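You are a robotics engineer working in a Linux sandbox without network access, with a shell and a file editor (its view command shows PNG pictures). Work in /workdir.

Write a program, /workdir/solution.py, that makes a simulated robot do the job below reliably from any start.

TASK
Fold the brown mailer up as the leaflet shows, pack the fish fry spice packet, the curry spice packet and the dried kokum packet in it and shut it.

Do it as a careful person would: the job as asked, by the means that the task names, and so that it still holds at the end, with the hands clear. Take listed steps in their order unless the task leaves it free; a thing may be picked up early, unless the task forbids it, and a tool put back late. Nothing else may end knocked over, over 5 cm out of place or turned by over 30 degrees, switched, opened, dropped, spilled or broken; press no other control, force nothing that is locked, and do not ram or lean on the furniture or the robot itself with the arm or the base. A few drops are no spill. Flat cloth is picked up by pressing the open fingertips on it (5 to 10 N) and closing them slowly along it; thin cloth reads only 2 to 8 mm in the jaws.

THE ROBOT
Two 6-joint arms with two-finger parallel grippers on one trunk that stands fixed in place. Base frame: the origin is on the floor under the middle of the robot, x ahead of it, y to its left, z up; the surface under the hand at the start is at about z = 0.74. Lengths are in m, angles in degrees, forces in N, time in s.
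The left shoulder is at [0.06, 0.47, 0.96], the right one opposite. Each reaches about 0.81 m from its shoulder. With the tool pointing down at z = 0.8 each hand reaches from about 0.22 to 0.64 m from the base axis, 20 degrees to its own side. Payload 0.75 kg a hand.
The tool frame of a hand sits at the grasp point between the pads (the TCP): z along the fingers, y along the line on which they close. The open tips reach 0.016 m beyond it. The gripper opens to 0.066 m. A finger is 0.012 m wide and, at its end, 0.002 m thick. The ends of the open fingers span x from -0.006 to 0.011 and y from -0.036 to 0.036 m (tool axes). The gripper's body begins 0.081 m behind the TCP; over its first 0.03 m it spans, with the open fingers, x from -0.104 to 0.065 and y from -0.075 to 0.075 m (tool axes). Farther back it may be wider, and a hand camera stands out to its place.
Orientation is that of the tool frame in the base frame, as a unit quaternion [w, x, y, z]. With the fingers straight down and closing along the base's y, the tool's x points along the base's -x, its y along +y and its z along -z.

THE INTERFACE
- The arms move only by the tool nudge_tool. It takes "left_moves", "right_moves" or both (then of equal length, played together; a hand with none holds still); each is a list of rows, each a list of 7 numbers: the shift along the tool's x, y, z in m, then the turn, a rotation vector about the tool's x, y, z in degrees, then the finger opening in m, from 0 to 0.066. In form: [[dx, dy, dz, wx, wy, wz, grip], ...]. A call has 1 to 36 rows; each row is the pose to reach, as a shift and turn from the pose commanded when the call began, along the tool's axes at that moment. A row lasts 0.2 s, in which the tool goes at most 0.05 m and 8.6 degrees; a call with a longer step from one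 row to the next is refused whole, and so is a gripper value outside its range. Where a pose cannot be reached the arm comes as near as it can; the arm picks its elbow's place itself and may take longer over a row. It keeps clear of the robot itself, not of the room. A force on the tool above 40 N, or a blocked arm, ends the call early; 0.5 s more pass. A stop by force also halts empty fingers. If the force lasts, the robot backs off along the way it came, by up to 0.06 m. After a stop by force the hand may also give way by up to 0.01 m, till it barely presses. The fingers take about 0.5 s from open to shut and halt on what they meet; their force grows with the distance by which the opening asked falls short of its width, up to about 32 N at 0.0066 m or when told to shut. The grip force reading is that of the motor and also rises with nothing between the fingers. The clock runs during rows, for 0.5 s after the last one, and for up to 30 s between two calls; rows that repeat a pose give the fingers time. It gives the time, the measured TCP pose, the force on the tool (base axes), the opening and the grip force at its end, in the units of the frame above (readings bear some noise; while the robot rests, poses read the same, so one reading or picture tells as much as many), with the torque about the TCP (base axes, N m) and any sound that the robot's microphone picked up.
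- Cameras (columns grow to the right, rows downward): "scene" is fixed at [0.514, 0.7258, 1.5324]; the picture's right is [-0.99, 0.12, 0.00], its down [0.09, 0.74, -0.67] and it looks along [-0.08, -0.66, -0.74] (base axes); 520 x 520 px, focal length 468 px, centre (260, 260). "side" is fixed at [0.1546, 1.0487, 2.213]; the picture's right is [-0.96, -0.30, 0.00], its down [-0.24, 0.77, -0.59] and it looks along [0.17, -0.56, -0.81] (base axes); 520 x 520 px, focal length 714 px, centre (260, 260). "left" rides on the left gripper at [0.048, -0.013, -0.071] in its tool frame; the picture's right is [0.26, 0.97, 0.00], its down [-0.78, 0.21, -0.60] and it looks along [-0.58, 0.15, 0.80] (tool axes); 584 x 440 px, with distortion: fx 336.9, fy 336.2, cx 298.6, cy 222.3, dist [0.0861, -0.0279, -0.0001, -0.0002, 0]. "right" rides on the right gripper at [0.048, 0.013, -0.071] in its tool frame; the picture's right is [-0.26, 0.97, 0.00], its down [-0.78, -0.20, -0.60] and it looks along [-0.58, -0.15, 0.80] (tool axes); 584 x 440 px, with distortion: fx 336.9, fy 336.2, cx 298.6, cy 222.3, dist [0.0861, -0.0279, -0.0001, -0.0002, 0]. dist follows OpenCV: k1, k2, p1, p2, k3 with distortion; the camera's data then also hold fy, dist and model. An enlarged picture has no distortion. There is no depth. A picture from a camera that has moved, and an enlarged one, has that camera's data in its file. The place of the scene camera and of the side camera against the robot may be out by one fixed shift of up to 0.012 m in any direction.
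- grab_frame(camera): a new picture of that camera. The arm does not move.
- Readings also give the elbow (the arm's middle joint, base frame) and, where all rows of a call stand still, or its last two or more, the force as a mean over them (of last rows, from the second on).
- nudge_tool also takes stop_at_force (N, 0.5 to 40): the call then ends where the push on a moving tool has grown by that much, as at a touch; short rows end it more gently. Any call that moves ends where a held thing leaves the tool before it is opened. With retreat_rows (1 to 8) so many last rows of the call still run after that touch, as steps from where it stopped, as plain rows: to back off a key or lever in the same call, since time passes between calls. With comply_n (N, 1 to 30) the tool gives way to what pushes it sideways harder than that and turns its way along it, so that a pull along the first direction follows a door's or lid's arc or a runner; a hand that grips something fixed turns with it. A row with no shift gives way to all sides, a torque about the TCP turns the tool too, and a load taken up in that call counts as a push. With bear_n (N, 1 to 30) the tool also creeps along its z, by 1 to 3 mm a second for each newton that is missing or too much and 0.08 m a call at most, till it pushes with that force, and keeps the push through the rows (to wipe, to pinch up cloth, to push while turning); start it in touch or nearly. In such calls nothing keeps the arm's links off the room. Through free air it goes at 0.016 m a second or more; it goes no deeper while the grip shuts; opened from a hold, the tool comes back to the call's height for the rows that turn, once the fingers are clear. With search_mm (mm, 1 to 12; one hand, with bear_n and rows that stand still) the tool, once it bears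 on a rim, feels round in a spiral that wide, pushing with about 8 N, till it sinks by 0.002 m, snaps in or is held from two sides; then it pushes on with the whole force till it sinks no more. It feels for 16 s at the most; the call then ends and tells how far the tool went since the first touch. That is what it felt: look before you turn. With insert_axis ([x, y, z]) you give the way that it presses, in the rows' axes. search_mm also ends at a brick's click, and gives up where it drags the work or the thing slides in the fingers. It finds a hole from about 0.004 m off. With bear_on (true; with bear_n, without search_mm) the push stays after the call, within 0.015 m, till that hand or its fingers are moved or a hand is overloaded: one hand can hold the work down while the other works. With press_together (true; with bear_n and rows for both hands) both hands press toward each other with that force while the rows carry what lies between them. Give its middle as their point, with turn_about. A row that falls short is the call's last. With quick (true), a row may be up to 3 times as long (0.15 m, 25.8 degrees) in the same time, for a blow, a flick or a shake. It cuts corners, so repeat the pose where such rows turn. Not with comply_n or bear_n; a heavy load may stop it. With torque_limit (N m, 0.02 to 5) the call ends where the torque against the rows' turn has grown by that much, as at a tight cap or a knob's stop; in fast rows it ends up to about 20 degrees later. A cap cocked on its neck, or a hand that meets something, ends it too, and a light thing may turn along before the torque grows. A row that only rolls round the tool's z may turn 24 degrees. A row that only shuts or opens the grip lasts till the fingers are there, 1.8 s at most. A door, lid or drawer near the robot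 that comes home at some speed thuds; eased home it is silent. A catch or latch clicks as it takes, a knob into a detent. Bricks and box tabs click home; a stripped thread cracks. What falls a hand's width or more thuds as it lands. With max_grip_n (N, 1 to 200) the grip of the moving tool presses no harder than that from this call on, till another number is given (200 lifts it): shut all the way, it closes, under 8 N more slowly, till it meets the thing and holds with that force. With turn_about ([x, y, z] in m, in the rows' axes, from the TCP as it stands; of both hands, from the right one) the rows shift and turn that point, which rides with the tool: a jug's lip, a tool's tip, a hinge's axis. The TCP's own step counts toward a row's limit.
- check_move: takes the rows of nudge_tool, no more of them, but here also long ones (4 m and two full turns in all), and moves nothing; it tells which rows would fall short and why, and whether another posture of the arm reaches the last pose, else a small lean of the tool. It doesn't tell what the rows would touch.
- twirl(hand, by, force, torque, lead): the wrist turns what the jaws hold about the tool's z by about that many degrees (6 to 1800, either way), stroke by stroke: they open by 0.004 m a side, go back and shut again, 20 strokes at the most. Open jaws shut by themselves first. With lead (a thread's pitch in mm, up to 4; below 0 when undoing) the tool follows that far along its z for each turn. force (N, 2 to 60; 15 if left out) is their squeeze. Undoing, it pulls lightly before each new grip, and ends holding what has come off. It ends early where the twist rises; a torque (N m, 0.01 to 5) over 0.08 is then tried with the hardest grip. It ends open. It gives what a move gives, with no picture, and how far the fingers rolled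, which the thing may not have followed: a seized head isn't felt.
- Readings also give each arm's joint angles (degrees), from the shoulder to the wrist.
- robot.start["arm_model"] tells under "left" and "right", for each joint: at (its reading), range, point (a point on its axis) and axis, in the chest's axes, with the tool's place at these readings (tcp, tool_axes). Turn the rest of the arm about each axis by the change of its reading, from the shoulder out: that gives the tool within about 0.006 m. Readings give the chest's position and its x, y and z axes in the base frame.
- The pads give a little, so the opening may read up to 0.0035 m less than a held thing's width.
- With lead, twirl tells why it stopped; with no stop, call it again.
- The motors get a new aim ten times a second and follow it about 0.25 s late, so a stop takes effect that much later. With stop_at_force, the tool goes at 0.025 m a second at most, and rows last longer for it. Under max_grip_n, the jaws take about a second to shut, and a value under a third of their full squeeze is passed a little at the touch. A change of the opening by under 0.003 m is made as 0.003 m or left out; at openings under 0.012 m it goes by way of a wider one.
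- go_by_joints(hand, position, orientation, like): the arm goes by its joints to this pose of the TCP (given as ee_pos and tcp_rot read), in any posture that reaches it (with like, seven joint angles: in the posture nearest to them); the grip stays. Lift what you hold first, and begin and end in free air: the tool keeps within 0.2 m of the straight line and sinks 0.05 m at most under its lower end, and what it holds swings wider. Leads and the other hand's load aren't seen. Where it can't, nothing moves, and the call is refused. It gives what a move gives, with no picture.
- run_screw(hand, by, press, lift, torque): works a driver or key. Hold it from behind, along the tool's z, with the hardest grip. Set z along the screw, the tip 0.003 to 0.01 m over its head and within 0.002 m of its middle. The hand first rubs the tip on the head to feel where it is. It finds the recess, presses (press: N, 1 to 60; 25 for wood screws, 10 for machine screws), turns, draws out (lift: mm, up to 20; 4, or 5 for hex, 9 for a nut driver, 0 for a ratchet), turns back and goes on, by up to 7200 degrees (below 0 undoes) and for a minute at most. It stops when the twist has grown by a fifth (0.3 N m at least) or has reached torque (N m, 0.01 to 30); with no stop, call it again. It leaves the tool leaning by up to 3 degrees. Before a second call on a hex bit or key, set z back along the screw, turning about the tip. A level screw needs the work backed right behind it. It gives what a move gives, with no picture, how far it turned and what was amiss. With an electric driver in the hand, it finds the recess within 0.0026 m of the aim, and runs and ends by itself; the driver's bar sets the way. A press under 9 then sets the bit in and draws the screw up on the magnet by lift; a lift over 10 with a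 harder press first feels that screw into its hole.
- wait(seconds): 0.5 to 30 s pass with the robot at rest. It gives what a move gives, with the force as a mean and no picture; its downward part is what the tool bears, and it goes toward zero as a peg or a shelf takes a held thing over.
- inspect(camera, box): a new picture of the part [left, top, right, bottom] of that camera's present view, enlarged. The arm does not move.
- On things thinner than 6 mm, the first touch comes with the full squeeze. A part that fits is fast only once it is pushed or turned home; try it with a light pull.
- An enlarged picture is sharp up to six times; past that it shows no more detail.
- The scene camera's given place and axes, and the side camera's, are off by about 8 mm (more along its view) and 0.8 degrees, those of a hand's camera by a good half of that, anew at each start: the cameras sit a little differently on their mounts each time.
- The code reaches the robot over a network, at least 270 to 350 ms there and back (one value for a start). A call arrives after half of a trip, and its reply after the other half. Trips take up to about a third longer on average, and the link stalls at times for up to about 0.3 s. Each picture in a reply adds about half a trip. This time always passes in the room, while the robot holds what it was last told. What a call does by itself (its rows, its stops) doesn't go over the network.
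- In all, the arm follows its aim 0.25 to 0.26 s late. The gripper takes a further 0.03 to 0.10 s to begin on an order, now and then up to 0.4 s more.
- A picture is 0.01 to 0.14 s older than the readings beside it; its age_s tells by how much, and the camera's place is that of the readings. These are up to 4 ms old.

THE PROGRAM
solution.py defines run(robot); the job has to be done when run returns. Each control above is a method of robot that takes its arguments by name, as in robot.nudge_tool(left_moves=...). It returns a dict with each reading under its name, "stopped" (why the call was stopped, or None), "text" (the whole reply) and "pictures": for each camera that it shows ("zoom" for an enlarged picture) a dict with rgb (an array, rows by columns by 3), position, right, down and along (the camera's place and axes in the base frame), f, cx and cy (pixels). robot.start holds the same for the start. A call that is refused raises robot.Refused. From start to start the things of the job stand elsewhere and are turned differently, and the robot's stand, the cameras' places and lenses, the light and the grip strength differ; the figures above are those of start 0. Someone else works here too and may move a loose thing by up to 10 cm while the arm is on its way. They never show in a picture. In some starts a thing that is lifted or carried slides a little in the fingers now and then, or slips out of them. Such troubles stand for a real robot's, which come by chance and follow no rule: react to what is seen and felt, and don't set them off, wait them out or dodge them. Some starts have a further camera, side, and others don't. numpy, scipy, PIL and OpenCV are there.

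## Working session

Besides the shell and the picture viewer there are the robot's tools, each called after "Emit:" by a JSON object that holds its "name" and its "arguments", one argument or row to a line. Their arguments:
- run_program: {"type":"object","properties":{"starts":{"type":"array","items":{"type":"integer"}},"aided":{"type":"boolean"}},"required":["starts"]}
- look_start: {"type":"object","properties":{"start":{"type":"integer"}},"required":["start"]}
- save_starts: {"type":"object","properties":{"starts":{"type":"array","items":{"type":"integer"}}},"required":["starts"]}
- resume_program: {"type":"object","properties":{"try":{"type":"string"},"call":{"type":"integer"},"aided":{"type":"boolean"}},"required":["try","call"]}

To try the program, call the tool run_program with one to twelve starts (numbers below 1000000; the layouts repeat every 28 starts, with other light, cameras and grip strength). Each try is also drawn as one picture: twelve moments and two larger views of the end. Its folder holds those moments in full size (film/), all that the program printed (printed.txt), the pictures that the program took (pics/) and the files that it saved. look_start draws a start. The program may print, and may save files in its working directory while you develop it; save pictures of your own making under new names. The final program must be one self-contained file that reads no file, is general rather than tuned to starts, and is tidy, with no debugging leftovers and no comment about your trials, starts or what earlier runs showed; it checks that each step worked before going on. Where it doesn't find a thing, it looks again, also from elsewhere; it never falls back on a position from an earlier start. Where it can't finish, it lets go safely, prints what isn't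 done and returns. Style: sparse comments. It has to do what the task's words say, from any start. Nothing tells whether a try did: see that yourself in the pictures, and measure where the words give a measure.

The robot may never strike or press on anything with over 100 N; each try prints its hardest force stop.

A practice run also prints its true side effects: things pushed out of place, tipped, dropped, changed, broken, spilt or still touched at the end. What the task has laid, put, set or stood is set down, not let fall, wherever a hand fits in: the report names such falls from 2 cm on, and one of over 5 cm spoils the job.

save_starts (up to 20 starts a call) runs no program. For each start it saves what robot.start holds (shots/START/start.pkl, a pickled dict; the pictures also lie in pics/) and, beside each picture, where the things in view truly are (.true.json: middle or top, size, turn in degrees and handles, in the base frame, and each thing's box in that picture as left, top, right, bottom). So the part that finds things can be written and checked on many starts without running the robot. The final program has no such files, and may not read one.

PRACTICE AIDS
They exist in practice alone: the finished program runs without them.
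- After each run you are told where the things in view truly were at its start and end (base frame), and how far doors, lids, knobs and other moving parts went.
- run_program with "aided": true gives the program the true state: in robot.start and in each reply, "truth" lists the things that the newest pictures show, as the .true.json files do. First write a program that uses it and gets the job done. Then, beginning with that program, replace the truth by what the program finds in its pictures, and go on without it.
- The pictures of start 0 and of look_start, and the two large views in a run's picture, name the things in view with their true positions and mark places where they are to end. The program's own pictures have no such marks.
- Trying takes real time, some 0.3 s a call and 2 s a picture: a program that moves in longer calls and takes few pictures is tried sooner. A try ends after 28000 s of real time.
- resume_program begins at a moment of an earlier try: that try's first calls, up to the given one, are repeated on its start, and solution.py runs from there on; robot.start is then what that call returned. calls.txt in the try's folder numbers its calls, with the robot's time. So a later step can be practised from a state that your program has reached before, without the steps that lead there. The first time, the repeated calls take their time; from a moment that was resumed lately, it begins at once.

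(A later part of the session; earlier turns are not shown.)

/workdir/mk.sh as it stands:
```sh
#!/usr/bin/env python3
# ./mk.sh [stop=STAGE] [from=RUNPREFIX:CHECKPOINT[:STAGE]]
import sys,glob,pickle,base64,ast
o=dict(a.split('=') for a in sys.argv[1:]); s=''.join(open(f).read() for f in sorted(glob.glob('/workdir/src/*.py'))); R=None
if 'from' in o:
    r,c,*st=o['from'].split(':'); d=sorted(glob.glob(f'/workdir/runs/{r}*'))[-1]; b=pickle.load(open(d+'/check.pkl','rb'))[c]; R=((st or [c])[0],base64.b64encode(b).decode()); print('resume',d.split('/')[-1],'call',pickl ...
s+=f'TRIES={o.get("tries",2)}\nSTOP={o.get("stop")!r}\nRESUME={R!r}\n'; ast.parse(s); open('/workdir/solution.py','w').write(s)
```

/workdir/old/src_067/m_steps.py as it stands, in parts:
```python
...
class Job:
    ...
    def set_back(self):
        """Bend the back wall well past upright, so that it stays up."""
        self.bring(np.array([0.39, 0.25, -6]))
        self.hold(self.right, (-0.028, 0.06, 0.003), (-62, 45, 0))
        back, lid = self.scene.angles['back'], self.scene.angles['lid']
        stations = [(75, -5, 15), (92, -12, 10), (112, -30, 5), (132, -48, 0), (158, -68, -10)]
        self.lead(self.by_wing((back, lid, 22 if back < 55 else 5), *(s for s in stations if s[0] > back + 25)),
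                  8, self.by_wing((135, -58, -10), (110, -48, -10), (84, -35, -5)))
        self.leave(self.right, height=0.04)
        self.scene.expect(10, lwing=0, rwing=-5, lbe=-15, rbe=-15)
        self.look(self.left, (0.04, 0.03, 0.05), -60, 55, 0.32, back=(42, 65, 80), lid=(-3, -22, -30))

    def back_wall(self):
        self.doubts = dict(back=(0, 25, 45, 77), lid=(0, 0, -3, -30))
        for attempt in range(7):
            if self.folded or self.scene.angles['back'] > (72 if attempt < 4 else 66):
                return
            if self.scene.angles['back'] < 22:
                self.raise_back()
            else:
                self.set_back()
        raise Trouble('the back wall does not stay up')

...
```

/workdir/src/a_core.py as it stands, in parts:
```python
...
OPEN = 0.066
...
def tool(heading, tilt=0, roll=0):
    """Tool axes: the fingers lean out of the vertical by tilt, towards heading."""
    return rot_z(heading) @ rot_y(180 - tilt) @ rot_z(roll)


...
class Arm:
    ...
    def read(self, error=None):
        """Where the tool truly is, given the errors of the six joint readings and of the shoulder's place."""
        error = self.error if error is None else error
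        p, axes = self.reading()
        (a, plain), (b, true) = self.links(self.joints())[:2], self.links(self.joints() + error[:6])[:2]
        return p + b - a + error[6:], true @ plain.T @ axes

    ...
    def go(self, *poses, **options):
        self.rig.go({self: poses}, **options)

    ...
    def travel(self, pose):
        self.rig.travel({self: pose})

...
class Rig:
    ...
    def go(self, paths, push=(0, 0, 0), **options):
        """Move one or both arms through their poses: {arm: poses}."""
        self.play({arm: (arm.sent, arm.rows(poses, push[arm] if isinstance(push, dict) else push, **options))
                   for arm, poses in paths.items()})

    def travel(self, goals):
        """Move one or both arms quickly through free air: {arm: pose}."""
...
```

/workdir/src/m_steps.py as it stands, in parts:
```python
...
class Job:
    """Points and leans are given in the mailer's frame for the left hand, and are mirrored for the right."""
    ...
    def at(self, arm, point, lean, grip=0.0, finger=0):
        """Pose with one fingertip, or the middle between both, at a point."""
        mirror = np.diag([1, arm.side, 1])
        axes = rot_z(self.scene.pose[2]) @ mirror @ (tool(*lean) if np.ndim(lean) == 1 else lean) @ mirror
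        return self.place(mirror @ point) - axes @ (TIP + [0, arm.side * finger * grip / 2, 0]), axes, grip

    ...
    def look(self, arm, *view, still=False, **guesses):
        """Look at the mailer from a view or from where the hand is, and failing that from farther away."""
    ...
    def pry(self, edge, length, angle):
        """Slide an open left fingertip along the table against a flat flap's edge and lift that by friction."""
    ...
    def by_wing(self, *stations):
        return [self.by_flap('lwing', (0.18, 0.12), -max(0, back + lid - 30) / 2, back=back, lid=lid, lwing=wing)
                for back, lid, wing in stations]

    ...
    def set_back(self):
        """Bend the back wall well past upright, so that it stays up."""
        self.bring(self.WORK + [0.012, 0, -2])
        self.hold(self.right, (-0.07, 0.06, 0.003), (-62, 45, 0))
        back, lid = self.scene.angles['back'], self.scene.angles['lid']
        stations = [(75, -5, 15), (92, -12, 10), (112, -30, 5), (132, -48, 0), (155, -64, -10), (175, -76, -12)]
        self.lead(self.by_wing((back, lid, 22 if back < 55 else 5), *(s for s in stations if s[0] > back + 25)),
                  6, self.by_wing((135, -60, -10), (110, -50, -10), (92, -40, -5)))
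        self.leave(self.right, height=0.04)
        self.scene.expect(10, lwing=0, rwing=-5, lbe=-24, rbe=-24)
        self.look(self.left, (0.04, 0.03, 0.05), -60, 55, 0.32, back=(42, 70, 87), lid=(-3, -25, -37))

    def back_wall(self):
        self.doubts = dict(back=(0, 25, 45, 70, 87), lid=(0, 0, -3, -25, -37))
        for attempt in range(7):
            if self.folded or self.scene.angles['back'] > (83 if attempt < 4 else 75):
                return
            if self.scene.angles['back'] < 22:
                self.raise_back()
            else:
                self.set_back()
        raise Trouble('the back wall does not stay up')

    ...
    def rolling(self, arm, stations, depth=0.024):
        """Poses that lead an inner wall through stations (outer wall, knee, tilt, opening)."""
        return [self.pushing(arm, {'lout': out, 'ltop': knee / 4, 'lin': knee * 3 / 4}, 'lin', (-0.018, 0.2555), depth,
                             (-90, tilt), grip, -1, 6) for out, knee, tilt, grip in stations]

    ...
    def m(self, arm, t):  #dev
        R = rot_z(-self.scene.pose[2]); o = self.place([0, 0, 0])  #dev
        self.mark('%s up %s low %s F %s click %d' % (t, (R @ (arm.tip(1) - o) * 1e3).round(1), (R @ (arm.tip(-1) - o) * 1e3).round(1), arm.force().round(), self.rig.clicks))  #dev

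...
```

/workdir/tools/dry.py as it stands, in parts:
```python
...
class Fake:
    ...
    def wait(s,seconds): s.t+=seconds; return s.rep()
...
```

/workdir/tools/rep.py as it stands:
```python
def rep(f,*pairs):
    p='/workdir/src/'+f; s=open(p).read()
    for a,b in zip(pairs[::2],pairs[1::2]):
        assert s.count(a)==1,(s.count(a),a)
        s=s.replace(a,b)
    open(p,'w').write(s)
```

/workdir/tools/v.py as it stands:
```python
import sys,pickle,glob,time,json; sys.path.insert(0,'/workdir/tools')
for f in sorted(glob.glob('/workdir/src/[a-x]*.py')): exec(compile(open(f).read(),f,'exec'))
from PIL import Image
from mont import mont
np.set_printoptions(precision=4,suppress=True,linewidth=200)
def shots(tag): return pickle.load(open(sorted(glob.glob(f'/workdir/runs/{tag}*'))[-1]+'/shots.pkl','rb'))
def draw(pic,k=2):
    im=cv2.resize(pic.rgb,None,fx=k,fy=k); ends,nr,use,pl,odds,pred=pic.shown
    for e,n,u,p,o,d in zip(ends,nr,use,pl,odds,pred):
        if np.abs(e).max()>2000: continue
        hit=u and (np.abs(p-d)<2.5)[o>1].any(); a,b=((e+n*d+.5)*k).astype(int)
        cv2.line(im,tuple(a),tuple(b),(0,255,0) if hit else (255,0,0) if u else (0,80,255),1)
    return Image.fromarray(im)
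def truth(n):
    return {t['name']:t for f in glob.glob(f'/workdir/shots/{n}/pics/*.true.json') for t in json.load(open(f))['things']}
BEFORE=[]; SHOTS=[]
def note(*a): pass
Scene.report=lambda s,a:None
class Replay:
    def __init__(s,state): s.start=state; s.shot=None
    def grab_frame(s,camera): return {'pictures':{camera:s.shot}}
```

```bash
cd /workdir && for s in 0 2 4 7 11 18 21 25; do echo "== $s"; awk '/>> hold_front$/,/>> right_ears/' runs/068_start$s/notes.txt | sed -E 's/ (lid|tuck|[lr]wing|rbe|rfe)=[^ ]*//g; s/  */ /g' | grep -E "flap free|rolled|TROUBLE|pinched up|click 1" | head -6 | cut -c1-170; done; for s in 4 25; do echo "== 069 $s"; sed -E 's/ (tuck|[lr]wing|rfe)=[^ ]*//g; s/  */ /g' runs/069_start$s/notes.txt | grep -E "farthest|back=.*look|look.*back|TROUBLE|flap" | cut -c1-150 | tail -22; done
```

```text
== 0
126 flap free | 394 240 0 -7/0 back=81 front=90 lbe=95 lfe=4
130 flap free | 395 239 0 -8/0 back=79 front=90 lbe=95 lfe=94
143 rolled | 395 239 -1 -8/0 back=80 front=90 lbe=90 lfe=91 lin=132 lout=90 ltop=22
145 pinched up [-22.1 105.2 12.5] low [-22. 97.1 12.5] F [ 0. -1. 0.] click 0 | 394 240 0 -7/0 back=80 front=90 lbe=90 lfe=90 lin=122 lout=90 ltop=57
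159 pinched up [-20.4 106.6 12.5] low [-20.3 98.3 12.5] F [2. 0. 0.] click 0 | 393 241 0 -6/0 back=80 front=89 lbe=90 lfe=90 lin=120 lout=90 ltop=60
== 2
126 flap free | 387 246 0 -7/0 back=81 front=90 lbe=95
130 flap free | 389 244 0 -9/0 back=79 front=90 lbe=95 lfe=94
TROUBLE a move was cut short [('left_side', 1231), ('roll_over', 1160), ('go', 195), ('go', 286), ('play', 281)]
TROUBLE a move was cut short [('left_side', 1231), ('roll_over', 1160), ('go', 195), ('go', 286), ('play', 281)]
TROUBLE a move was cut short [('left_side', 1231), ('roll_over', 1160), ('go', 195), ('go', 286), ('play', 281)]
218 rolled | 398 236 -1 -7/0 back=76 front=89 lbe=90 lfe=92 lin=129 lout=90 ltop=24
== 4
128 flap free | 397 241 0 -10/0 front=88 lbe=-14 lfe=16
134 flap free | 396 240 -1 -10/0 back=82 front=89 lbe=94 lfe=16
138 flap free | 398 238 0 -11/0 back=81 front=89 lbe=94 lfe=94
TROUBLE a move was cut short [('left_side', 1231), ('roll_over', 1160), ('go', 195), ('go', 286), ('play', 281)]
TROUBLE a move was cut short [('left_side', 1231), ('roll_over', 1160), ('go', 195), ('go', 286), ('play', 281)]
TROUBLE a move was cut short [('left_side', 1231), ('roll_over', 1160), ('go', 195), ('go', 286), ('play', 281)]
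== 7
126 flap free | 378 245 -1 -6/0 back=82 front=91 lbe=95 lfe=11
130 flap free | 381 243 0 -7/0 back=80 front=91 lbe=94 lfe=93
TROUBLE a move was cut short [('left_side', 1231), ('roll_over', 1160), ('go', 195), ('go', 286), ('play', 281)]
TROUBLE a move was cut short [('left_side', 1231), ('roll_over', 1160), ('go', 195), ('go', 286), ('play', 281)]
TROUBLE a move was cut short [('left_side', 1231), ('roll_over', 1160), ('go', 195), ('go', 286), ('play', 281)]
TROUBLE a move was cut short [('left_side', 1231), ('roll_over', 1160), ('go', 195), ('go', 286), ('play', 281)]
== 11
120 flap free | 388 241 -1 -4/0 back=81 front=91 lbe=94 lfe=6
124 flap free | 389 240 0 -5/0 back=79 front=91 lbe=94 lfe=93
137 rolled | 390 239 -1 -5/0 back=79 front=91 lbe=90 lfe=93 lin=132 lout=90 ltop=22
139 pinched up [-20.6 108.6 12.6] low [-20.5 100.4 12.6] F [ 0. -0. -0.] click 0 | 388 241 0 -4/0 back=79 front=91 lbe=90 lfe=90 lin=122 lout=90 ltop=58
153 pinched up [-17.7 109.7 13.1] low [-17.6 101.5 13.1] F [ 3. 2. -1.] click 0 | 387 242 0 -3/0 back=80 front=90 lbe=90 lfe=90 lin=121 lout=90 ltop=58
167 pinched up [-17.1 109.9 12.1] low [-17. 101.7 12.1] F [ 3. 4. -0.] click 0 | 387 243 -1 -3/0 back=80 front=90 lbe=90 lfe=90 lin=119 lout=90 ltop=61
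== 18
126 flap free | 382 250 0 -7/0 back=81 front=90 lbe=95 lfe=7
130 flap free | 383 249 0 -8/0 back=79 front=90 lbe=94 lfe=94
TROUBLE a move was cut short [('left_side', 1231), ('roll_over', 1160), ('go', 195), ('go', 286), ('play', 281)]
TROUBLE a move was cut short [('left_side', 1231), ('roll_over', 1160), ('go', 195), ('go', 286), ('play', 281)]
TROUBLE a move was cut short [('left_side', 1231), ('roll_over', 1160), ('go', 195), ('go', 286), ('play', 281)]
TROUBLE a move was cut short [('left_side', 1231), ('roll_over', 1160), ('go', 195), ('go', 286), ('play', 281)]
== 21
133 flap free | 383 246 -1 -8/0 back=80 front=91 lbe=94 lfe=10
137 flap free | 385 244 0 -9/0 back=79 front=91 lbe=94 lfe=94
150 rolled | 385 244 -1 -9/0 back=79 front=91 lbe=90 lfe=94 lin=132 lout=90 ltop=21
152 pinched up [-20.8 105.8 12.9] low [-20.7 97.6 12.9] F [ 1. -1. -0.] click 0 | 384 246 0 -8/0 back=79 front=91 lbe=90 lfe=90 lin=122 lout=90 ltop=57
166 pinched up [-19.3 106.9 12.4] low [-19.1 98.7 12.4] F [ 4. -0. -1.] click 0 | 382 247 0 -7/0 back=80 front=90 lbe=90 lfe=90 lin=120 lout=90 ltop=59
180 pinched up [-18.2 108. 14. ] low [-18.1 99.7 14. ] F [ 4. -0. -0.] click 0 | 381 248 -1 -6/0 back=80 front=89 lbe=90 lfe=90 lin=119 lout=90 ltop=61
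== 25
128 flap free | 382 246 0 -8/0 back=82 front=90 lbe=95 lfe=2
132 flap free | 384 244 0 -8/0 back=80 front=90 lbe=95 lfe=94
TROUBLE a move was cut short [('left_side', 1231), ('roll_over', 1160), ('go', 195), ('go', 286), ('play', 281)]
TROUBLE a move was cut short [('left_side', 1231), ('roll_over', 1160), ('go', 195), ('go', 286), ('play', 281)]
TROUBLE a move was cut short [('left_side', 1231), ('roll_over', 1160), ('go', 195), ('go', 286), ('play', 281)]
TROUBLE a move was cut short [('left_side', 1231), ('roll_over', 1160), ('go', 195), ('go', 286), ('play', 281)]
== 069 4
96 look l 154 4 -0 -0.1 back=77(77) lid=-28 lbe=-22 rbe=-19(-19)
101 farthest w 2.0 | 391 232 -1 -6/0 lbe=-66 lid=-57 rbe=-66
107 look l 78/158/161/m8/m135/m145 5 -0 0.4 back=86(85) lid=-32(-32) lbe=-37 rbe=-30(-34)
112 look l 146/m127 5 -0 -0.4 back=82(79) lid=-37(-32) lbe=-35? rbe=-35(-34)
120 look l 102/105/106 5 -0 -0.3 back=81(79) lid=-37(-32)? lfe=30(31) lbe=-35? rbe=-35(-34)?
124 farthest w 5.8 | 392 229 1 -6/1 back=81 front=45 lfe=44 rbe=-34 rout=2
129 look l 74/110 4 -1 0.0 front=22(21) back=82(81) lid=-35(-32) lfe=28(29) lbe=-35 rbe=-35(-34)?
133 look l 130 4 -1 -0.5 front=21(21) back=82(81) lid=-35(-32) lfe=28(29) lbe=-35 rbe=-40(-34)?
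142 look l -49/-50/-27/-3/m36/m57/m90/m108 4 -1 -0.6 front=80(78) back=83(82) lid=-33(-31) lfe=9(11) lbe=-36 rbe=-42(-34)?
151 look l 140/m141 5 -1 0.5 front=76(78) back=82 lid=-31 lfe=12(11) lbe=-36 rbe=-34(-34)
154 look l 152 4 -0 0.3 front=81 back=82 lid=-32 lfe=11(11) lbe=-35 rbe=-34(-34)?
159 look l 154 4 -1 -0.0 front=89(89) back=81(80) lid=-32 lfe=13(11) lbe=-34 rbe=-34(-34)?
162 flap pinched 0.0 | 393 236 0 -8/0 back=79 front=89 lbe=-33 lfe=11 rbe=-34
163 flap free | 397 234 0 -9/0 front=88 lbe=-28 lfe=11 rbe=-28
165 look l 129/115/114/m119/m123/m107 4 1 -0.4 front=89(88) back=79(77) lid=-31 lfe=14(11) lbe=-14 rbe=-35(-28)?
168 flap pinched 0.0 | 401 229 0 -12/0 back=80 front=89 lbe=-35 lfe=11 rbe=-28
169 flap free | 404 228 0 -12/0 back=77 front=88 lbe=-29 lfe=11 rbe=-26
171 look l 124/129/116/m111/m117/m105 5 1 -0.3 front=88(89) back=79(78) lid=-30 lfe=14(11) lbe=42? rbe=-34(-26)?
174 flap pinched 0.0 | 405 227 0 -12/0 back=78 front=89 lbe=-35 lfe=11 rbe=-26
175 flap free | 409 225 0 -12/0 front=88 lbe=-28 lfe=11 rbe=-26
177 look l 138/138/129/m122/m124/m116 4 -0 0.3 front=88(88) back=78(76) lid=-30 lfe=13(11) lbe=41? rbe=-33(-26)?
TROUBLE an ear on the left does not fold in [('left_ears', 1152), ('fold_ears', 1149)]
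== 069 25
52 farthest w 1.8 | 333 229 0 4/0 back=86 lid=4
58 look l 124/132/133/m112/m118/m119 -0 7 0.5 back=39(39)
65 look l 125/m113 1 6 -0.0 back=36 lbe=3(0)
70 look l 137 1 7 0.2 back=36(36) lbe=6
TROUBLE a move was cut short [('back_wall', 1034), ('set_back', 1020), ('lead', 993), ('go', 201), ('go', 294), ('play', 289)]
```

```bash
cd /workdir && for s in 0 11 21; do echo "== $s"; awk '/>> left_latch$/,/>> right_ears/' runs/068_start$s/notes.txt | sed -E 's/ (lid|tuck|[lr]wing|rbe|rfe|lbe|lfe)=[^ ]*//g; s/  */ /g; s/ low \[[^]]*\]//' | grep -E "pressed|dragged|TROUBLE" | cut -c1-150; done;  echo; awk '/>> right_side$/,/>> pack/' runs/068_start0/notes.txt | sed -E 's/ (lid|tuck|[lr]wing|lout|ltop|lin|lbe|lfe)=[^ ]*//g; s/  */ /g' | cut -c1-180; cat tools/c.py | head -60
```

```text
== 0
148 dragged up [-21. 118. 12.2] F [-1. -6. 5.] click 0 | 393 241 -1 -6/0 back=80 front=90 lin=120 lout=90 ltop=60
153 pressed up [30.5 98.7 76.8] F [ -4. -10. 27.] click 0 | 394 241 -1 -6/0 back=80 front=89 lin=107 lout=90 ltop=70
155 pressed up [29.6 97.7 75.8] F [-5. -9. 28.] click 0 | 393 242 -1 -6/0 back=80 front=89 lin=108 lout=90 ltop=72
162 dragged up [-21.1 117.5 12.3] F [-0. -7. 7.] click 0 | 392 242 -1 -5/0 back=80 front=89 lin=118 lout=90 ltop=62
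167 pressed up [ 30.7 100.7 76.7] F [-4. -8. 27.] click 0 | 393 242 -1 -6/0 back=81 front=89 lin=107 lout=90 ltop=73
169 pressed up [29.2 98.7 75. ] F [-5. -8. 27.] click 0 | 392 243 -1 -5/0 back=81 front=89 lin=101 lout=90 ltop=80
== 11
142 dragged up [-21. 119.3 11.4] F [ 0. -6. 5.] click 0 | 387 241 -1 -3/0 back=79 front=91 lin=120 lout=90 ltop=60
147 pressed up [ 31.8 104.4 79.2] F [-8. -7. 36.] click 0 | 388 242 -1 -4/0 back=79 front=89 lin=113 lout=90 ltop=66
149 pressed up [ 31.9 101.5 78. ] F [-8. -8. 33.] click 0 | 388 242 -1 -4/0 back=80 front=89 lin=112 lout=90 ltop=68
156 dragged up [-20.5 120. 11. ] F [ 0. -5. 5.] click 0 | 387 242 -1 -3/0 back=80 front=90 lin=119 lout=90 ltop=61
161 pressed up [ 33.5 105.1 78.7] F [-4. -6. 32.] click 0 | 387 242 -1 -3/0 back=80 front=89 lin=110 lout=90 ltop=70
163 pressed up [ 30.5 102.2 77.4] F [-9. -6. 33.] click 0 | 386 243 -1 -2/0 back=80 front=88 lin=108 lout=90 ltop=72
170 dragged up [-19.6 120.1 11.6] F [ 2. -5. 5.] click 0 | 387 243 -1 -3/0 back=80 front=90 lin=118 lout=90 ltop=61
175 pressed up [ 33.3 105. 78.2] F [-5. -6. 33.] click 0 | 387 243 -1 -3/0 back=81 front=88 lin=103 lout=90 ltop=78
177 pressed up [ 30.5 102.6 76.7] F [-8. -8. 30.] click 1 | 387 243 -1 -2/0 back=81 front=88 lin=99 lout=90 ltop=81
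== 21
155 dragged up [-20. 116.7 11.8] F [-0. -7. 5.] click 0 | 383 246 -1 -8/0 back=79 front=91 lin=120 lout=90 ltop=60
160 pressed up [32.1 99.7 77.4] F [-6. -6. 29.] click 0 | 383 246 -1 -7/0 back=80 front=90 lin=111 lout=90 ltop=68
162 pressed up [30.6 98.4 76.4] F [-7. -8. 29.] click 0 | 383 247 -1 -7/0 back=80 front=90 lin=110 lout=90 ltop=70
169 dragged up [-20.5 118.2 12. ] F [-0. -7. 7.] click 0 | 381 248 -1 -6/0 back=80 front=90 lin=118 lout=90 ltop=61
174 pressed up [ 32.3 101.4 77.1] F [-5. -8. 28.] click 0 | 382 248 -1 -6/0 back=80 front=89 lin=110 lout=90 ltop=70
176 pressed up [30.5 99.5 75.5] F [-7. -8. 30.] click 0 | 381 249 -1 -6/0 back=80 front=89 lin=108 lout=90 ltop=73
183 dragged up [-19.3 118.9 12. ] F [ 0. -7. 4.] click 0 | 380 249 -1 -6/0 back=80 front=89 lin=118 lout=90 ltop=62
188 pressed up [ 32.3 102.7 76.8] F [-4. -8. 29.] click 0 | 380 249 -1 -6/0 back=80 front=88 lin=107 lout=90 ltop=73
190 pressed up [ 29.8 100.4 74.9] F [-4. -9. 25.] click 0 | 380 250 -1 -5/0 back=81 front=88 lin=102 lout=90 ltop=79
TROUBLE the left side wall does not latch [('left_latch', 1234), ('latch', 1223)]
219 dragged up [-20.3 114.5 12.4] F [ 0. -6. 6.] click 0 | 378 249 -1 -5/0 back=80 front=89 lin=114 lout=90 ltop=66
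224 pressed up [31.8 96.1 76.9] F [-4. -8. 28.] click 0 | 378 249 -1 -4/0 back=80 front=88 lin=104 lout=90 ltop=76
226 pressed up [30.2 93.7 75.4] F [-7. -9. 28.] click 0 | 377 250 -1 -4/0 back=81 front=88 lin=100 lout=90 ltop=80

202 408s >> right_side
205 carried | 328 110 -1 2/0 back=90 front=90 rbe=95 rfe=94
209 look l 115/m97 2 0 0.2 front=87(90) back=90(90) rfe=96 rbe=95 rout=32
214 look r 128/m115 3 1 -1.0 front=90(90) back=91(90) rfe=97 rbe=94 rout=30 rin=4(1)?
hold off [-3. -5. 6.]
217 rolled | 329 118 -1 3/0 rbe=92 rfe=92 rin=59 rout=90 rtop=99
217 438s >> right_latch
219 pinched up [ -18.4 -104.2 17.4] low [-18.4 -95.9 17.4] F [0. 2. 3.] click 0 | 329 118 -1 3/0 rbe=90 rfe=90 rin=111 rout=90 rtop=69
221 pushed up [ -19. -117.5 21.3] low [-19.1 -96.3 21.4] F [ 1. 11. -4.] click 0 | 328 117 0 2/1 rbe=90 rfe=90 rin=110 rout=90 rtop=70
222 dragged up [ -19.7 -117.6 14.3] low [-19.8 -96.7 14.5] F [-0. 6. 6.] click 1 | 327 116 -1 2/0 rbe=90 rfe=90 rin=100 rout=90 rtop=80
225 451s >> pack
# clearances of designed poses, in the mailer's frame
exec(open('/workdir/tools/v.py').read())
import model as Mo, b as Bb
from scipy.spatial import cKDTree
def job(pose):
    j=Job(Replay(pickle.load(open('/workdir/shots/0/start.pkl','rb')))); j.scene.x[30:33]=pose; return j
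def local(j,pose): R=rot_z(-j.scene.pose[2]); return R@(pose[0]-j.place([0,0,0])),R@pose[1],pose[2]
def cl(j,arm,pose,A,skip=.012,lim=12,other=None):
    p,R,w=local(j,pose); d=Mo.clear(p,R,w,A,arm.name,skip); q=arm.solve(*pose[:2]); X=pose[0]+Mo.cloud(w,arm.name)[0]@pose[1].T
    d['plat']=np.maximum(X[:,0]-.175,X[:,2]-.83).min()
    if other: o=j.left if arm is j.right else j.right; d['hand']=cKDTree(other[0]+Mo.cloud(other[2],o.name)[0]@other[1].T).query(X)[0].min()-.005
    return ' '.join('%s=%.0f'%(n,v*1e3) for n,v in d.items() if v*1e3<lim)+' | '+('NO IK' if q is None else ' '.join('%.0f'%x for x in q[2:]))
```

```bash
cd /workdir && diff <(sed -n '/def set_back/,/def pushing/p' old/src_067/m_steps.py) <(sed -n '/def set_back/,/def pushing/p' src/m_steps.py); cp -r src old/src_069; python3 - <<'E'
exec(open('/workdir/tools/rep.py').read())
rep('m_steps.py',"(-0.07, 0.06, 0.003), (-62, 45, 0)","(-0.028, 0.06, 0.003), (-62, 45, 0)",
"(132, -48, 0), (155, -64, -10), (175, -76, -12)]","(132, -48, 0), (158, -68, -10)]",
"self.by_wing((135, -60, -10), (110, -50, -10), (92, -40, -5))","self.by_wing((135, -58, -10), (110, -48, -10), (84, -35, -5))",
"lbe=-24, rbe=-24","lbe=-15, rbe=-15","back=(42, 70, 87), lid=(-3, -25, -37)","back=(42, 65, 80), lid=(-3, -20, -30)",
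"back=(0, 25, 45, 70, 87), lid=(0, 0, -3, -25, -37)","back=(0, 25, 45, 65, 80), lid=(0, 0, -3, -20, -30)","(83 if attempt < 4 else 75)","(72 if attempt < 4 else 66)")
E
cat > src/y_exp.py <<'E'
def _left_side(self):
    arm = self.left
    self.look(arm, (0, 0.17, 0), -80, 35, 0.27)
    self.pry((-0.026, 0.2555), 0.0757, 40)
    self.rig.robot.wait(seconds=1); self.look(arm, (0, 0.2, 0), -80, 35, 0.27)
    def under(y, z):
        return self.at(arm, (-0.018, y, z), tool(-90, 42, -90))
    arm.travel(under(0.275, 0.07))
    arm.go(under(0.27, 0.02), under(0.262, 0.005), under(0.247, 0.005), under(0.235, 0.012), under(0.225, 0.046), step=0.008)
    self.mark('under', 'left')
    for st in [(30, 20, 42, 0), (45, 28, 42, 0), (60, 35, 42, 0), (75, 45, 35, 0)]:
        arm.go(*self.rolling(arm, [st], 0.045), step=0.012); self.m(arm, st)
    for st in [(88, 50, 25, 0.02), (90, 65, 15, 0.05)]:
        arm.go(*self.rolling(arm, [st], 0.05), step=0.008); self.m(arm, st)
    for st in [(90, 80, 5, OPEN), (90, 100, 0, OPEN), (90, 120, 0, 0.056), (90, 140, 0, 0.044), (90, 160, 0, 0.028)]:
        arm.go(*self.rolling(arm, [st]), step=0.012); self.m(arm, st)
_left_side.__name__='left_side'
Job.TASKS={k:tuple(_left_side if f.__name__=='left_side' else f for f in v) for k,v in Job.TASKS.items()}
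E
./mk.sh tries=0 stop=right_ears from=068_start2:left_side
```

```text
3,4c3,4
<         self.bring(np.array([0.39, 0.25, -6]))
<         self.hold(self.right, (-0.028, 0.06, 0.003), (-62, 45, 0))
---
>         self.bring(self.WORK + [0.012, 0, -2])
>         self.hold(self.right, (-0.07, 0.06, 0.003), (-62, 45, 0))
6c6
<         stations = [(75, -5, 15), (92, -12, 10), (112, -30, 5), (132, -48, 0), (158, -68, -10)]
---
>         stations = [(75, -5, 15), (92, -12, 10), (112, -30, 5), (132, -48, 0), (155, -64, -10), (175, -76, -12)]
8c8
<                   8, self.by_wing((135, -58, -10), (110, -48, -10), (84, -35, -5)))
---
>                   6, self.by_wing((135, -60, -10), (110, -50, -10), (92, -40, -5)))
10,11c10,11
<         self.scene.expect(10, lwing=0, rwing=-5, lbe=-15, rbe=-15)
<         self.look(self.left, (0.04, 0.03, 0.05), -60, 55, 0.32, back=(42, 65, 80), lid=(-3, -22, -30))
---
>         self.scene.expect(10, lwing=0, rwing=-5, lbe=-24, rbe=-24)
>         self.look(self.left, (0.04, 0.03, 0.05), -60, 55, 0.32, back=(42, 70, 87), lid=(-3, -25, -37))
14c14
<         self.doubts = dict(back=(0, 25, 45, 77), lid=(0, 0, -3, -30))
---
>         self.doubts = dict(back=(0, 25, 45, 70, 87), lid=(0, 0, -3, -25, -37))
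16c16
<             if self.folded or self.scene.angles['back'] > (72 if attempt < 4 else 66):
---
>             if self.folded or self.scene.angles['back'] > (83 if attempt < 4 else 75):
resume 068_start25 call 132
```

Emit:
{"name": "resume_program", "arguments": {
  "try": "068_start25",
  "call": 132,
  "aided": true
}}

```text
start 25: the program ran to its end; ended at 371 s after 56 calls; force stops 0; side effects: none; picture: runs/070_start25/film.png
truly, at the start (base frame, m): brown mailer middle [0.376, 0.14, 0.741], turned -62.0 degrees; fish fry spice packet middle [0.651, -0.174, 0.752], turned 126.0 degrees; brown mailer inside top [0.379, 0.142, 0.743], turned -62.0 degrees; curry spice packet middle [0.571, -0.226, 0.752], turned 119.0 degrees; dried kokum packet middle [0.492, -0.278, 0.752], turned 125.0 degrees; brown mailer front wall middle [0.298, 0.099, 0.741], turned to -0.0 degrees (shut 90.0, open 0.0); brown mailer right front ear middle [0.357, -0.009, 0.741], turned to -0.0 degrees (shut 90.0, open 0.0); brown mailer right outer wall middle [0.442, 0.017, 0.741], turned to -0.0 degrees (shut 90.0, open 0.0); brown mailer right wall top middle [0.46, -0.019, 0.741], turned to 0.0 degrees (shut 90.0, open 0.0); brown mailer back wall middle [0.453, 0.182, 0.741], turned to -0.0 degrees (shut 90.0, open 0.0); brown mailer right back ear middle [0.51, 0.072, 0.741], turned to 0.0 degrees (shut 90.0, open 0.0); brown mailer left front ear middle [0.242, 0.208, 0.741], turned to -0.0 degrees (shut 90.0, open 0.0); brown mailer right inner wall middle [0.479, -0.053, 0.741], turned to 0.0 degrees (shut 90.0, open 0.0); brown mailer left outer wall middle [0.31, 0.264, 0.741], turned to -0.0 degrees (shut 90.0, open 0.0); brown mailer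 left back ear middle [0.394, 0.289, 0.741], turned to 0.0 degrees (shut 90.0, open 0.0); brown mailer left wall top middle [0.291, 0.299, 0.741], turned to 0.0 degrees (shut 90.0, open 0.0)
truly, at the end (base frame, m): brown mailer middle [0.379, 0.249, 0.741], turned -95.0 degrees; fish fry spice packet middle [0.651, -0.174, 0.752], turned 126.0 degrees; brown mailer inside top [0.383, 0.249, 0.743], turned -95.0 degrees; curry spice packet middle [0.571, -0.226, 0.752], turned 119.0 degrees; dried kokum packet middle [0.492, -0.278, 0.752], turned 125.0 degrees; brown mailer left wall top middle [0.388, 0.349, 0.814], turned to 93.4 degrees (shut 90.0, open 0.0); brown mailer left lid wing middle [0.472, 0.361, 0.854], turned to -3.3 degrees (shut 90.0, open 0.0); brown mailer right front ear middle [0.317, 0.131, 0.777], turned to -0.7 degrees (shut 90.0, open 0.0); brown mailer left outer wall middle [0.388, 0.353, 0.778], turned to 89.6 degrees (shut 90.0, open 0.0); brown mailer left inner wall middle [0.387, 0.345, 0.778], turned to 86.0 degrees (shut 90.0, open 0.0); brown mailer left front ear middle [0.358, 0.352, 0.777], turned to 89.4 degrees (shut 90.0, open 0.0); brown mailer left back ear middle [0.417, 0.347, 0.777], turned to 89.4 degrees (shut 90.0, open 0.0); brown mailer right lid wing middle [0.454, 0.124, 0.853], turned to -7.7 degrees (shut 90.0, open 0.0); brown mailer right outer wall middle [0.368, 0.11, 0.742], turned to 0.1 degrees (shut 90.0, open 0.0); brown mailer right wall top middle [0.365, 0.07, 0.742], turned to 0.8 degrees (shut 90.0, open 0.0); brown mailer right back ear middle [0.429, 0.123, 0.776], turned to -17.2 degrees (shut 90.0, open 0.0)
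truly, parts that move: brown mailer front wall turns from 90 (shut) to 0 (open) degrees: -0 at the start, -0 to 139 on the way, 88.7 at the end; brown mailer right front ear turns from 90 (shut) to 0 (open) degrees: -0 at the start, -10.2 to 0.1 on the way, -0.7 at the end; brown mailer right outer wall turns from 90 (shut) to 0 (open) degrees: -0 at the start, -0 to 2 on the way, 0.1 at the end; brown mailer right wall top turns from 90 (shut) to 0 (open) degrees: 0 at the start, -0.2 to 1 on the way, 0.8 at the end; brown mailer back wall turns from 90 (shut) to 0 (open) degrees: -0 at the start, -0.1 to 149.7 on the way, 88.2 at the end; brown mailer right back ear turns from 90 (shut) to 0 (open) degrees: 0 at the start, -36.4 to 0 on the way, -17.2 at the end; brown mailer left front ear turns from 90 (shut) to 0 (open) degrees: -0 at the start, -9.8 to 172 on the way, 89.4 at the end; brown mailer right inner wall turns from 90 (shut) to 0 (open) degrees: 0 at the start, 0 to 0.2 on the way, 0.1 at the end
```

```bash
cd /workdir && cat > n2 <<'E'
#!/bin/bash
./nt "$@" | sed -E 's/ (lid|tuck|[lr]wing|rbe|rfe)=[^ ]*//g; s/ click 0//' | cut -c1-190
E
chmod +x n2; ./n2 070
```

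```text
== 070_start25
132 264s >> left_side
134 look l 181 -0 7 .0 front=90(90) back=81(80) lfe=95(94) lbe=95
139 pried -7.2/-.9 -1.5/-.9 20.7/46.4 | 384 244 0 -8/0 back=80 front=91 lbe=95 lfe=94 lin=22 ltop=19
143 look l 194 -0 6 .1 front=91(91) back=81(80) lfe=95(94) lbe=96 lin=0(6)
146 under | 384 244 0 -8/0 back=80 front=90 lbe=95 lfe=94 lin=23 ltop=21
147 (30, 20, 42, 0) up [-18.2 213.3 55.1] low [-18.2 213.3 55.1] F [. 7. 3.] | 384 244 -1 -8/0 back=80 front=90 lbe=95 lfe=94 lin=41 ltop=21
148 (45, 28, 42, 0) up [-18.7 176.5 82.5] low [-18.7 176.5 82.5] F [3. 5. .] | 384 244 0 -8/0 back=80 front=90 lbe=95 lfe=94 lin=42 lout=24 ltop=23
149 (60, 35, 42, 0) up [-17.8 145.9 96.3] low [-17.8 145.9 96.3] F [4. 2. -1.] | 384 244 -1 -8/0 back=80 front=90 lbe=95 lfe=94 lin=34 lout=50 ltop=19
150 (75, 45, 35, 0) up [-18.1 114.3 101.9] low [-18.1 114.3 101.9] F [3. 2. -1.] | 384 244 -1 -8/0 back=80 front=90 lbe=95 lfe=94 lin=31 lout=71 ltop=17
151 (88, 50, 25, .02) up [-16.7 110.1 89.7] low [-17.6 92. 98.1] F [2. 1. 2.] | 384 244 -1 -8/0 back=80 front=90 lbe=95 lfe=94 lin=36 lout=83 ltop=20
152 (90, 65, 15, .05) up [-18. 132.7 79.8] low [-19. 84.6 92.9] F [1. -. 2.] | 384 244 -1 -8/0 back=80 front=90 lbe=95 lfe=94 lin=37 lout=90 ltop=21
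153 (90, 80, 5, .066) up [-15.9 124.1 86.9] low [-16.2 58.6 92.8] F [1. 2. -1.] | 384 244 0 -8/0 back=80 front=90 lbe=95 lfe=94 lin=43 lout=90 ltop=32
154 (90, 100, 0, .066) up [-16.3 121.1 75.3] low [-16.3 55.3 75.6] F [-3. 1. 2.] | 384 244 -1 -8/0 back=80 front=90 lbe=95 lfe=94 lin=49 lout=90 ltop=48
155 (90, 120, 0, .056) up [-17. 115.4 59.4] low [-17. 59.5 59.4] F [2. . 4.] | 384 244 0 -8/0 back=80 front=90 lbe=95 lfe=94 lin=50 lout=89 ltop=70
156 (90, 140, 0, .044) up [-17.7 112.5 45.8] low [-18. 68.3 45.9] F [. -1. 3.] | 384 244 -1 -8/0 back=80 front=90 lbe=89 lfe=94 lin=62 lout=88 ltop=79
157 (90, 160, 0, .028) up [-17.9 109.6 36.4] low [-18.2 81.3 36.5] F [1. -2. 3.] | 384 244 -1 -8/0 back=80 front=90 lbe=89 lfe=92 lin=85 lout=89 ltop=78
157 305s >> left_latch
159 pinched up [-20.8 102.4 13.6] low [-20.8 94.3 13.6] F [2. -2. -.] | 383 245 -1 -8/0 back=80 front=90 lbe=90 lfe=90 lin=111 lout=90 ltop=69
161 pushed up [-21.8 114.7 19.2] low [-22. 94.2 19.2] F [-1. -6. -4.] | 383 245 0 -7/0 back=80 front=90 lbe=90 lfe=90 lin=113 lout=90 ltop=67
162 dragged up [-20.8 115. 12.3] low [-20.8 94.2 12.3] F [. -6. 5.] | 383 245 -1 -7/0 back=80 front=90 lbe=90 lfe=90 lin=112 lout=90 ltop=68
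164 hover up [30.4 99.2 88.7] low [-12.7 86. 66.] F [-4. -6. 1.] | 382 246 -1 -7/0 back=80 front=90 lbe=89 lfe=89 lin=102 lout=89 ltop=53
165 landed up [31.4 101.5 79.4] low [-11.4 89. 56.9] F [-2. -4. 3.] | 382 246 -1 -7/0 back=80 front=90 lbe=90 lfe=90 lin=116 lout=90 ltop=64
166 closed up [30.5 97.1 77.8] low [-10.8 89. 56.2] F [-. -7. 3.] | 382 246 -1 -7/0 back=80 front=90 lbe=90 lfe=90 lin=114 lout=90 ltop=66
167 pressed up [30.7 97.1 76.2] low [-11.6 88.9 53.8] F [-4. -7. 26.] | 382 246 -1 -7/0 back=80 front=89 lbe=89 lfe=90 lin=109 lout=90 ltop=71
168 closed up [28.9 95. 77.1] low [-12.7 89.6 55.2] F [1. -10. -3.] | 382 247 0 -6/0 back=80 front=89 lbe=90 lfe=90 lin=110 lout=90 ltop=70
169 pressed up [29.2 94.8 74.7] low [-13.4 89.6 52.3] F [-7. -8. 25.] | 382 247 -1 -6/0 back=81 front=89 lbe=89 lfe=90 lin=105 lout=90 ltop=76
173 pinched up [-19. 104.3 13.4] low [-18.9 96. 13.4] F [3. -2. -.] | 382 247 0 -6/0 back=81 front=89 lbe=90 lfe=90 lin=106 lout=90 ltop=74
175 pushed up [-20.9 116.2 19.6] low [-21. 95.7 19.6] F [1. -6. -5.] | 381 247 0 -6/0 back=81 front=89 lbe=90 lfe=90 lin=112 lout=90 ltop=68
176 dragged up [-20.2 116. 11.5] low [-20.3 95.5 11.6] F [-. -6. 5.] | 381 247 -1 -6/0 back=81 front=89 lbe=90 lfe=90 lin=111 lout=90 ltop=69
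178 hover up [30.3 102.3 88.5] low [-12.9 87.1 65.9] F [-4. -5. 2.] | 381 248 -1 -6/0 back=81 front=89 lbe=89 lfe=89 lin=103 lout=89 ltop=51
179 landed up [31.8 105.1 80.] low [-11. 90.6 57.7] F [-1. -6. 3.] | 381 248 -1 -6/0 back=81 front=89 lbe=90 lfe=90 lin=116 lout=90 ltop=64
180 closed up [31.1 98.6 77.5] low [-10.5 90.3 55.9] F [1. -8. 1.] | 381 248 0 -6/0 back=81 front=89 lbe=90 lfe=90 lin=113 lout=90 ltop=67
181 pressed up [31. 98.1 75.2] low [-11.4 90.2 52.9] F [-3. -9. 23.] | 381 248 -1 -6/0 back=81 front=89 lbe=90 lfe=89 lin=101 lout=90 ltop=79
182 closed up [30. 96.4 78.1] low [-12. 91.3 56.2] F [2. -10. -2.] click 1 | 380 249 0 -5/0 back=82 front=89 lbe=89 lfe=89 lin=100 lout=90 ltop=80
183 pressed up [28.9 96.3 72.1] low [-14. 91.3 49.8] F [-4. -11. 21.] click 1 | 380 249 -1 -5/0 back=88 front=89 lbe=89 lfe=89 lin=86 lout=90 ltop=95
188 371s >> right_ears
```

```bash
cd /workdir && cat > tools/ser.py <<'E'
# series of true angles per call: ser.py RUN name... 
import pickle,sys,glob
d=sorted(glob.glob(f'/workdir/runs/{sys.argv[1]}'))[-1]; L=pickle.load(open(d+'/log.pkl','rb')); N={'back':'back wall','front':'front wall','lid':'mailer lid','lbe':'left back ear','lfe':'left front ear','ltop':'left wall top'}
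for k in sys.argv[2:]:
    o=[];last=None;t=0
    for i,c in enumerate(L):
        if not c: continue
        t=c.get('clock',t)
        for x in c.get('truth') or []:
            if x['name'].endswith(N[k]) and (last is None or abs(x['now']-last)>.25): last=x['now']; o.append('%d/%.0fs:%.1f'%(i+1,t,last))
    print(k,' '.join(o))
E
for r in 068_start25 068_start0 068_start11 069_start13 069_start4; do echo $r; python3 tools/ser.py $r back | cut -c1-900; grep -h "back wall turns" -o -E "back wall turns[^;]*" runs/$r/*.txt 2>/dev/null | head -1; done; ls runs/068_start0
```

```text
068_start25
back 1/2s:-0.0 50/92s:89.5 52/97s:47.5 53/98s:42.3 55/101s:41.1 65/121s:38.6 71/130s:39.7 72/138s:146.2 73/145s:149.7 74/148s:79.4 77/152s:79.0 97/191s:78.6 110/223s:78.3 115/234s:77.8 122/243s:76.4 127/252s:90.5 128/255s:81.8 131/262s:80.2 145/291s:80.9 150/298s:79.0 151/301s:78.4 163/318s:76.8 170/333s:80.9 171/334s:81.7 175/340s:80.4 176/342s:79.7 188/361s:77.9 195/375s:81.6 200/382s:79.5 201/385s:79.2 213/403s:77.5 220/418s:81.1
068_start0
back 1/2s:-0.0 41/74s:89.2 43/79s:47.3 44/80s:42.1 46/84s:40.6 63/116s:38.2 69/125s:39.1 70/133s:144.5 71/140s:147.9 72/142s:77.7 75/147s:77.2 95/185s:76.7 113/227s:76.2 120/236s:75.0 124/244s:76.5 125/246s:88.7 126/248s:80.6 128/253s:80.2 129/255s:79.3 143/285s:79.9 153/306s:80.2 157/315s:80.5 169/341s:80.9 170/343s:88.0 186/372s:89.0 187/374s:89.6 242/479s:88.7 257/505s:89.0 284/551s:89.3 291/571s:90.2 297/588s:90.6 316/618s:90.3 325/639s:90.6 327/641s:89.8 331/651s:91.0
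068_start11
back 1/1s:-0.0 41/79s:87.5 43/84s:47.8 44/86s:41.0 56/108s:37.4 62/118s:37.8 63/126s:145.0 64/132s:148.2 65/135s:78.0 68/139s:77.3 79/158s:76.6 99/194s:76.3 101/211s:76.0 114/230s:74.5 118/238s:76.8 119/240s:88.3 120/242s:80.8 122/247s:80.2 123/249s:79.1 137/279s:78.6 146/297s:78.9 148/302s:79.3 150/306s:79.6 161/331s:79.9 163/335s:80.3 175/362s:80.6 176/364s:80.9 178/368s:88.0 195/399s:89.4 197/403s:89.7 279/557s:89.0
069_start13
back 1/1s:-0.0 49/88s:88.9 51/93s:47.7 52/95s:41.7 54/98s:40.7 78/144s:36.9 84/153s:37.2 85/161s:141.7 87/171s:73.2 88/173s:74.2 89/174s:75.3 98/188s:75.8 101/204s:78.5 102/205s:77.6 103/207s:78.2 114/225s:77.9 120/235s:78.5 123/250s:84.2 124/252s:82.9 130/262s:80.4 137/272s:80.1 151/300s:79.8 159/324s:80.8 164/334s:80.5 177/355s:79.8 178/358s:78.2 182/365s:80.0 183/367s:86.5 187/377s:86.0 213/432s:87.8 214/434s:88.3
069_start4
back 1/2s:-0.0 42/74s:89.0 44/79s:48.9 45/80s:41.7 47/83s:40.9 71/129s:37.0 77/138s:37.5 78/146s:143.3 80/156s:74.3 81/158s:75.6 82/159s:76.9 93/179s:76.6 99/188s:78.0 102/204s:87.6 103/205s:86.0 105/208s:85.4 109/215s:79.1 124/244s:80.7 137/269s:81.7 138/277s:82.2 139/278s:81.9 156/308s:81.3 157/310s:79.9 161/317s:78.4 164/323s:77.1 167/330s:80.0 169/335s:76.8 170/336s:77.6 173/344s:79.3 174/346s:78.3 176/350s:76.4
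before.pkl
calls.txt
check.pkl
film
film.png
log.pkl
log.txt
notes.txt
pics
printed.txt
shots.pkl
solution.py
```

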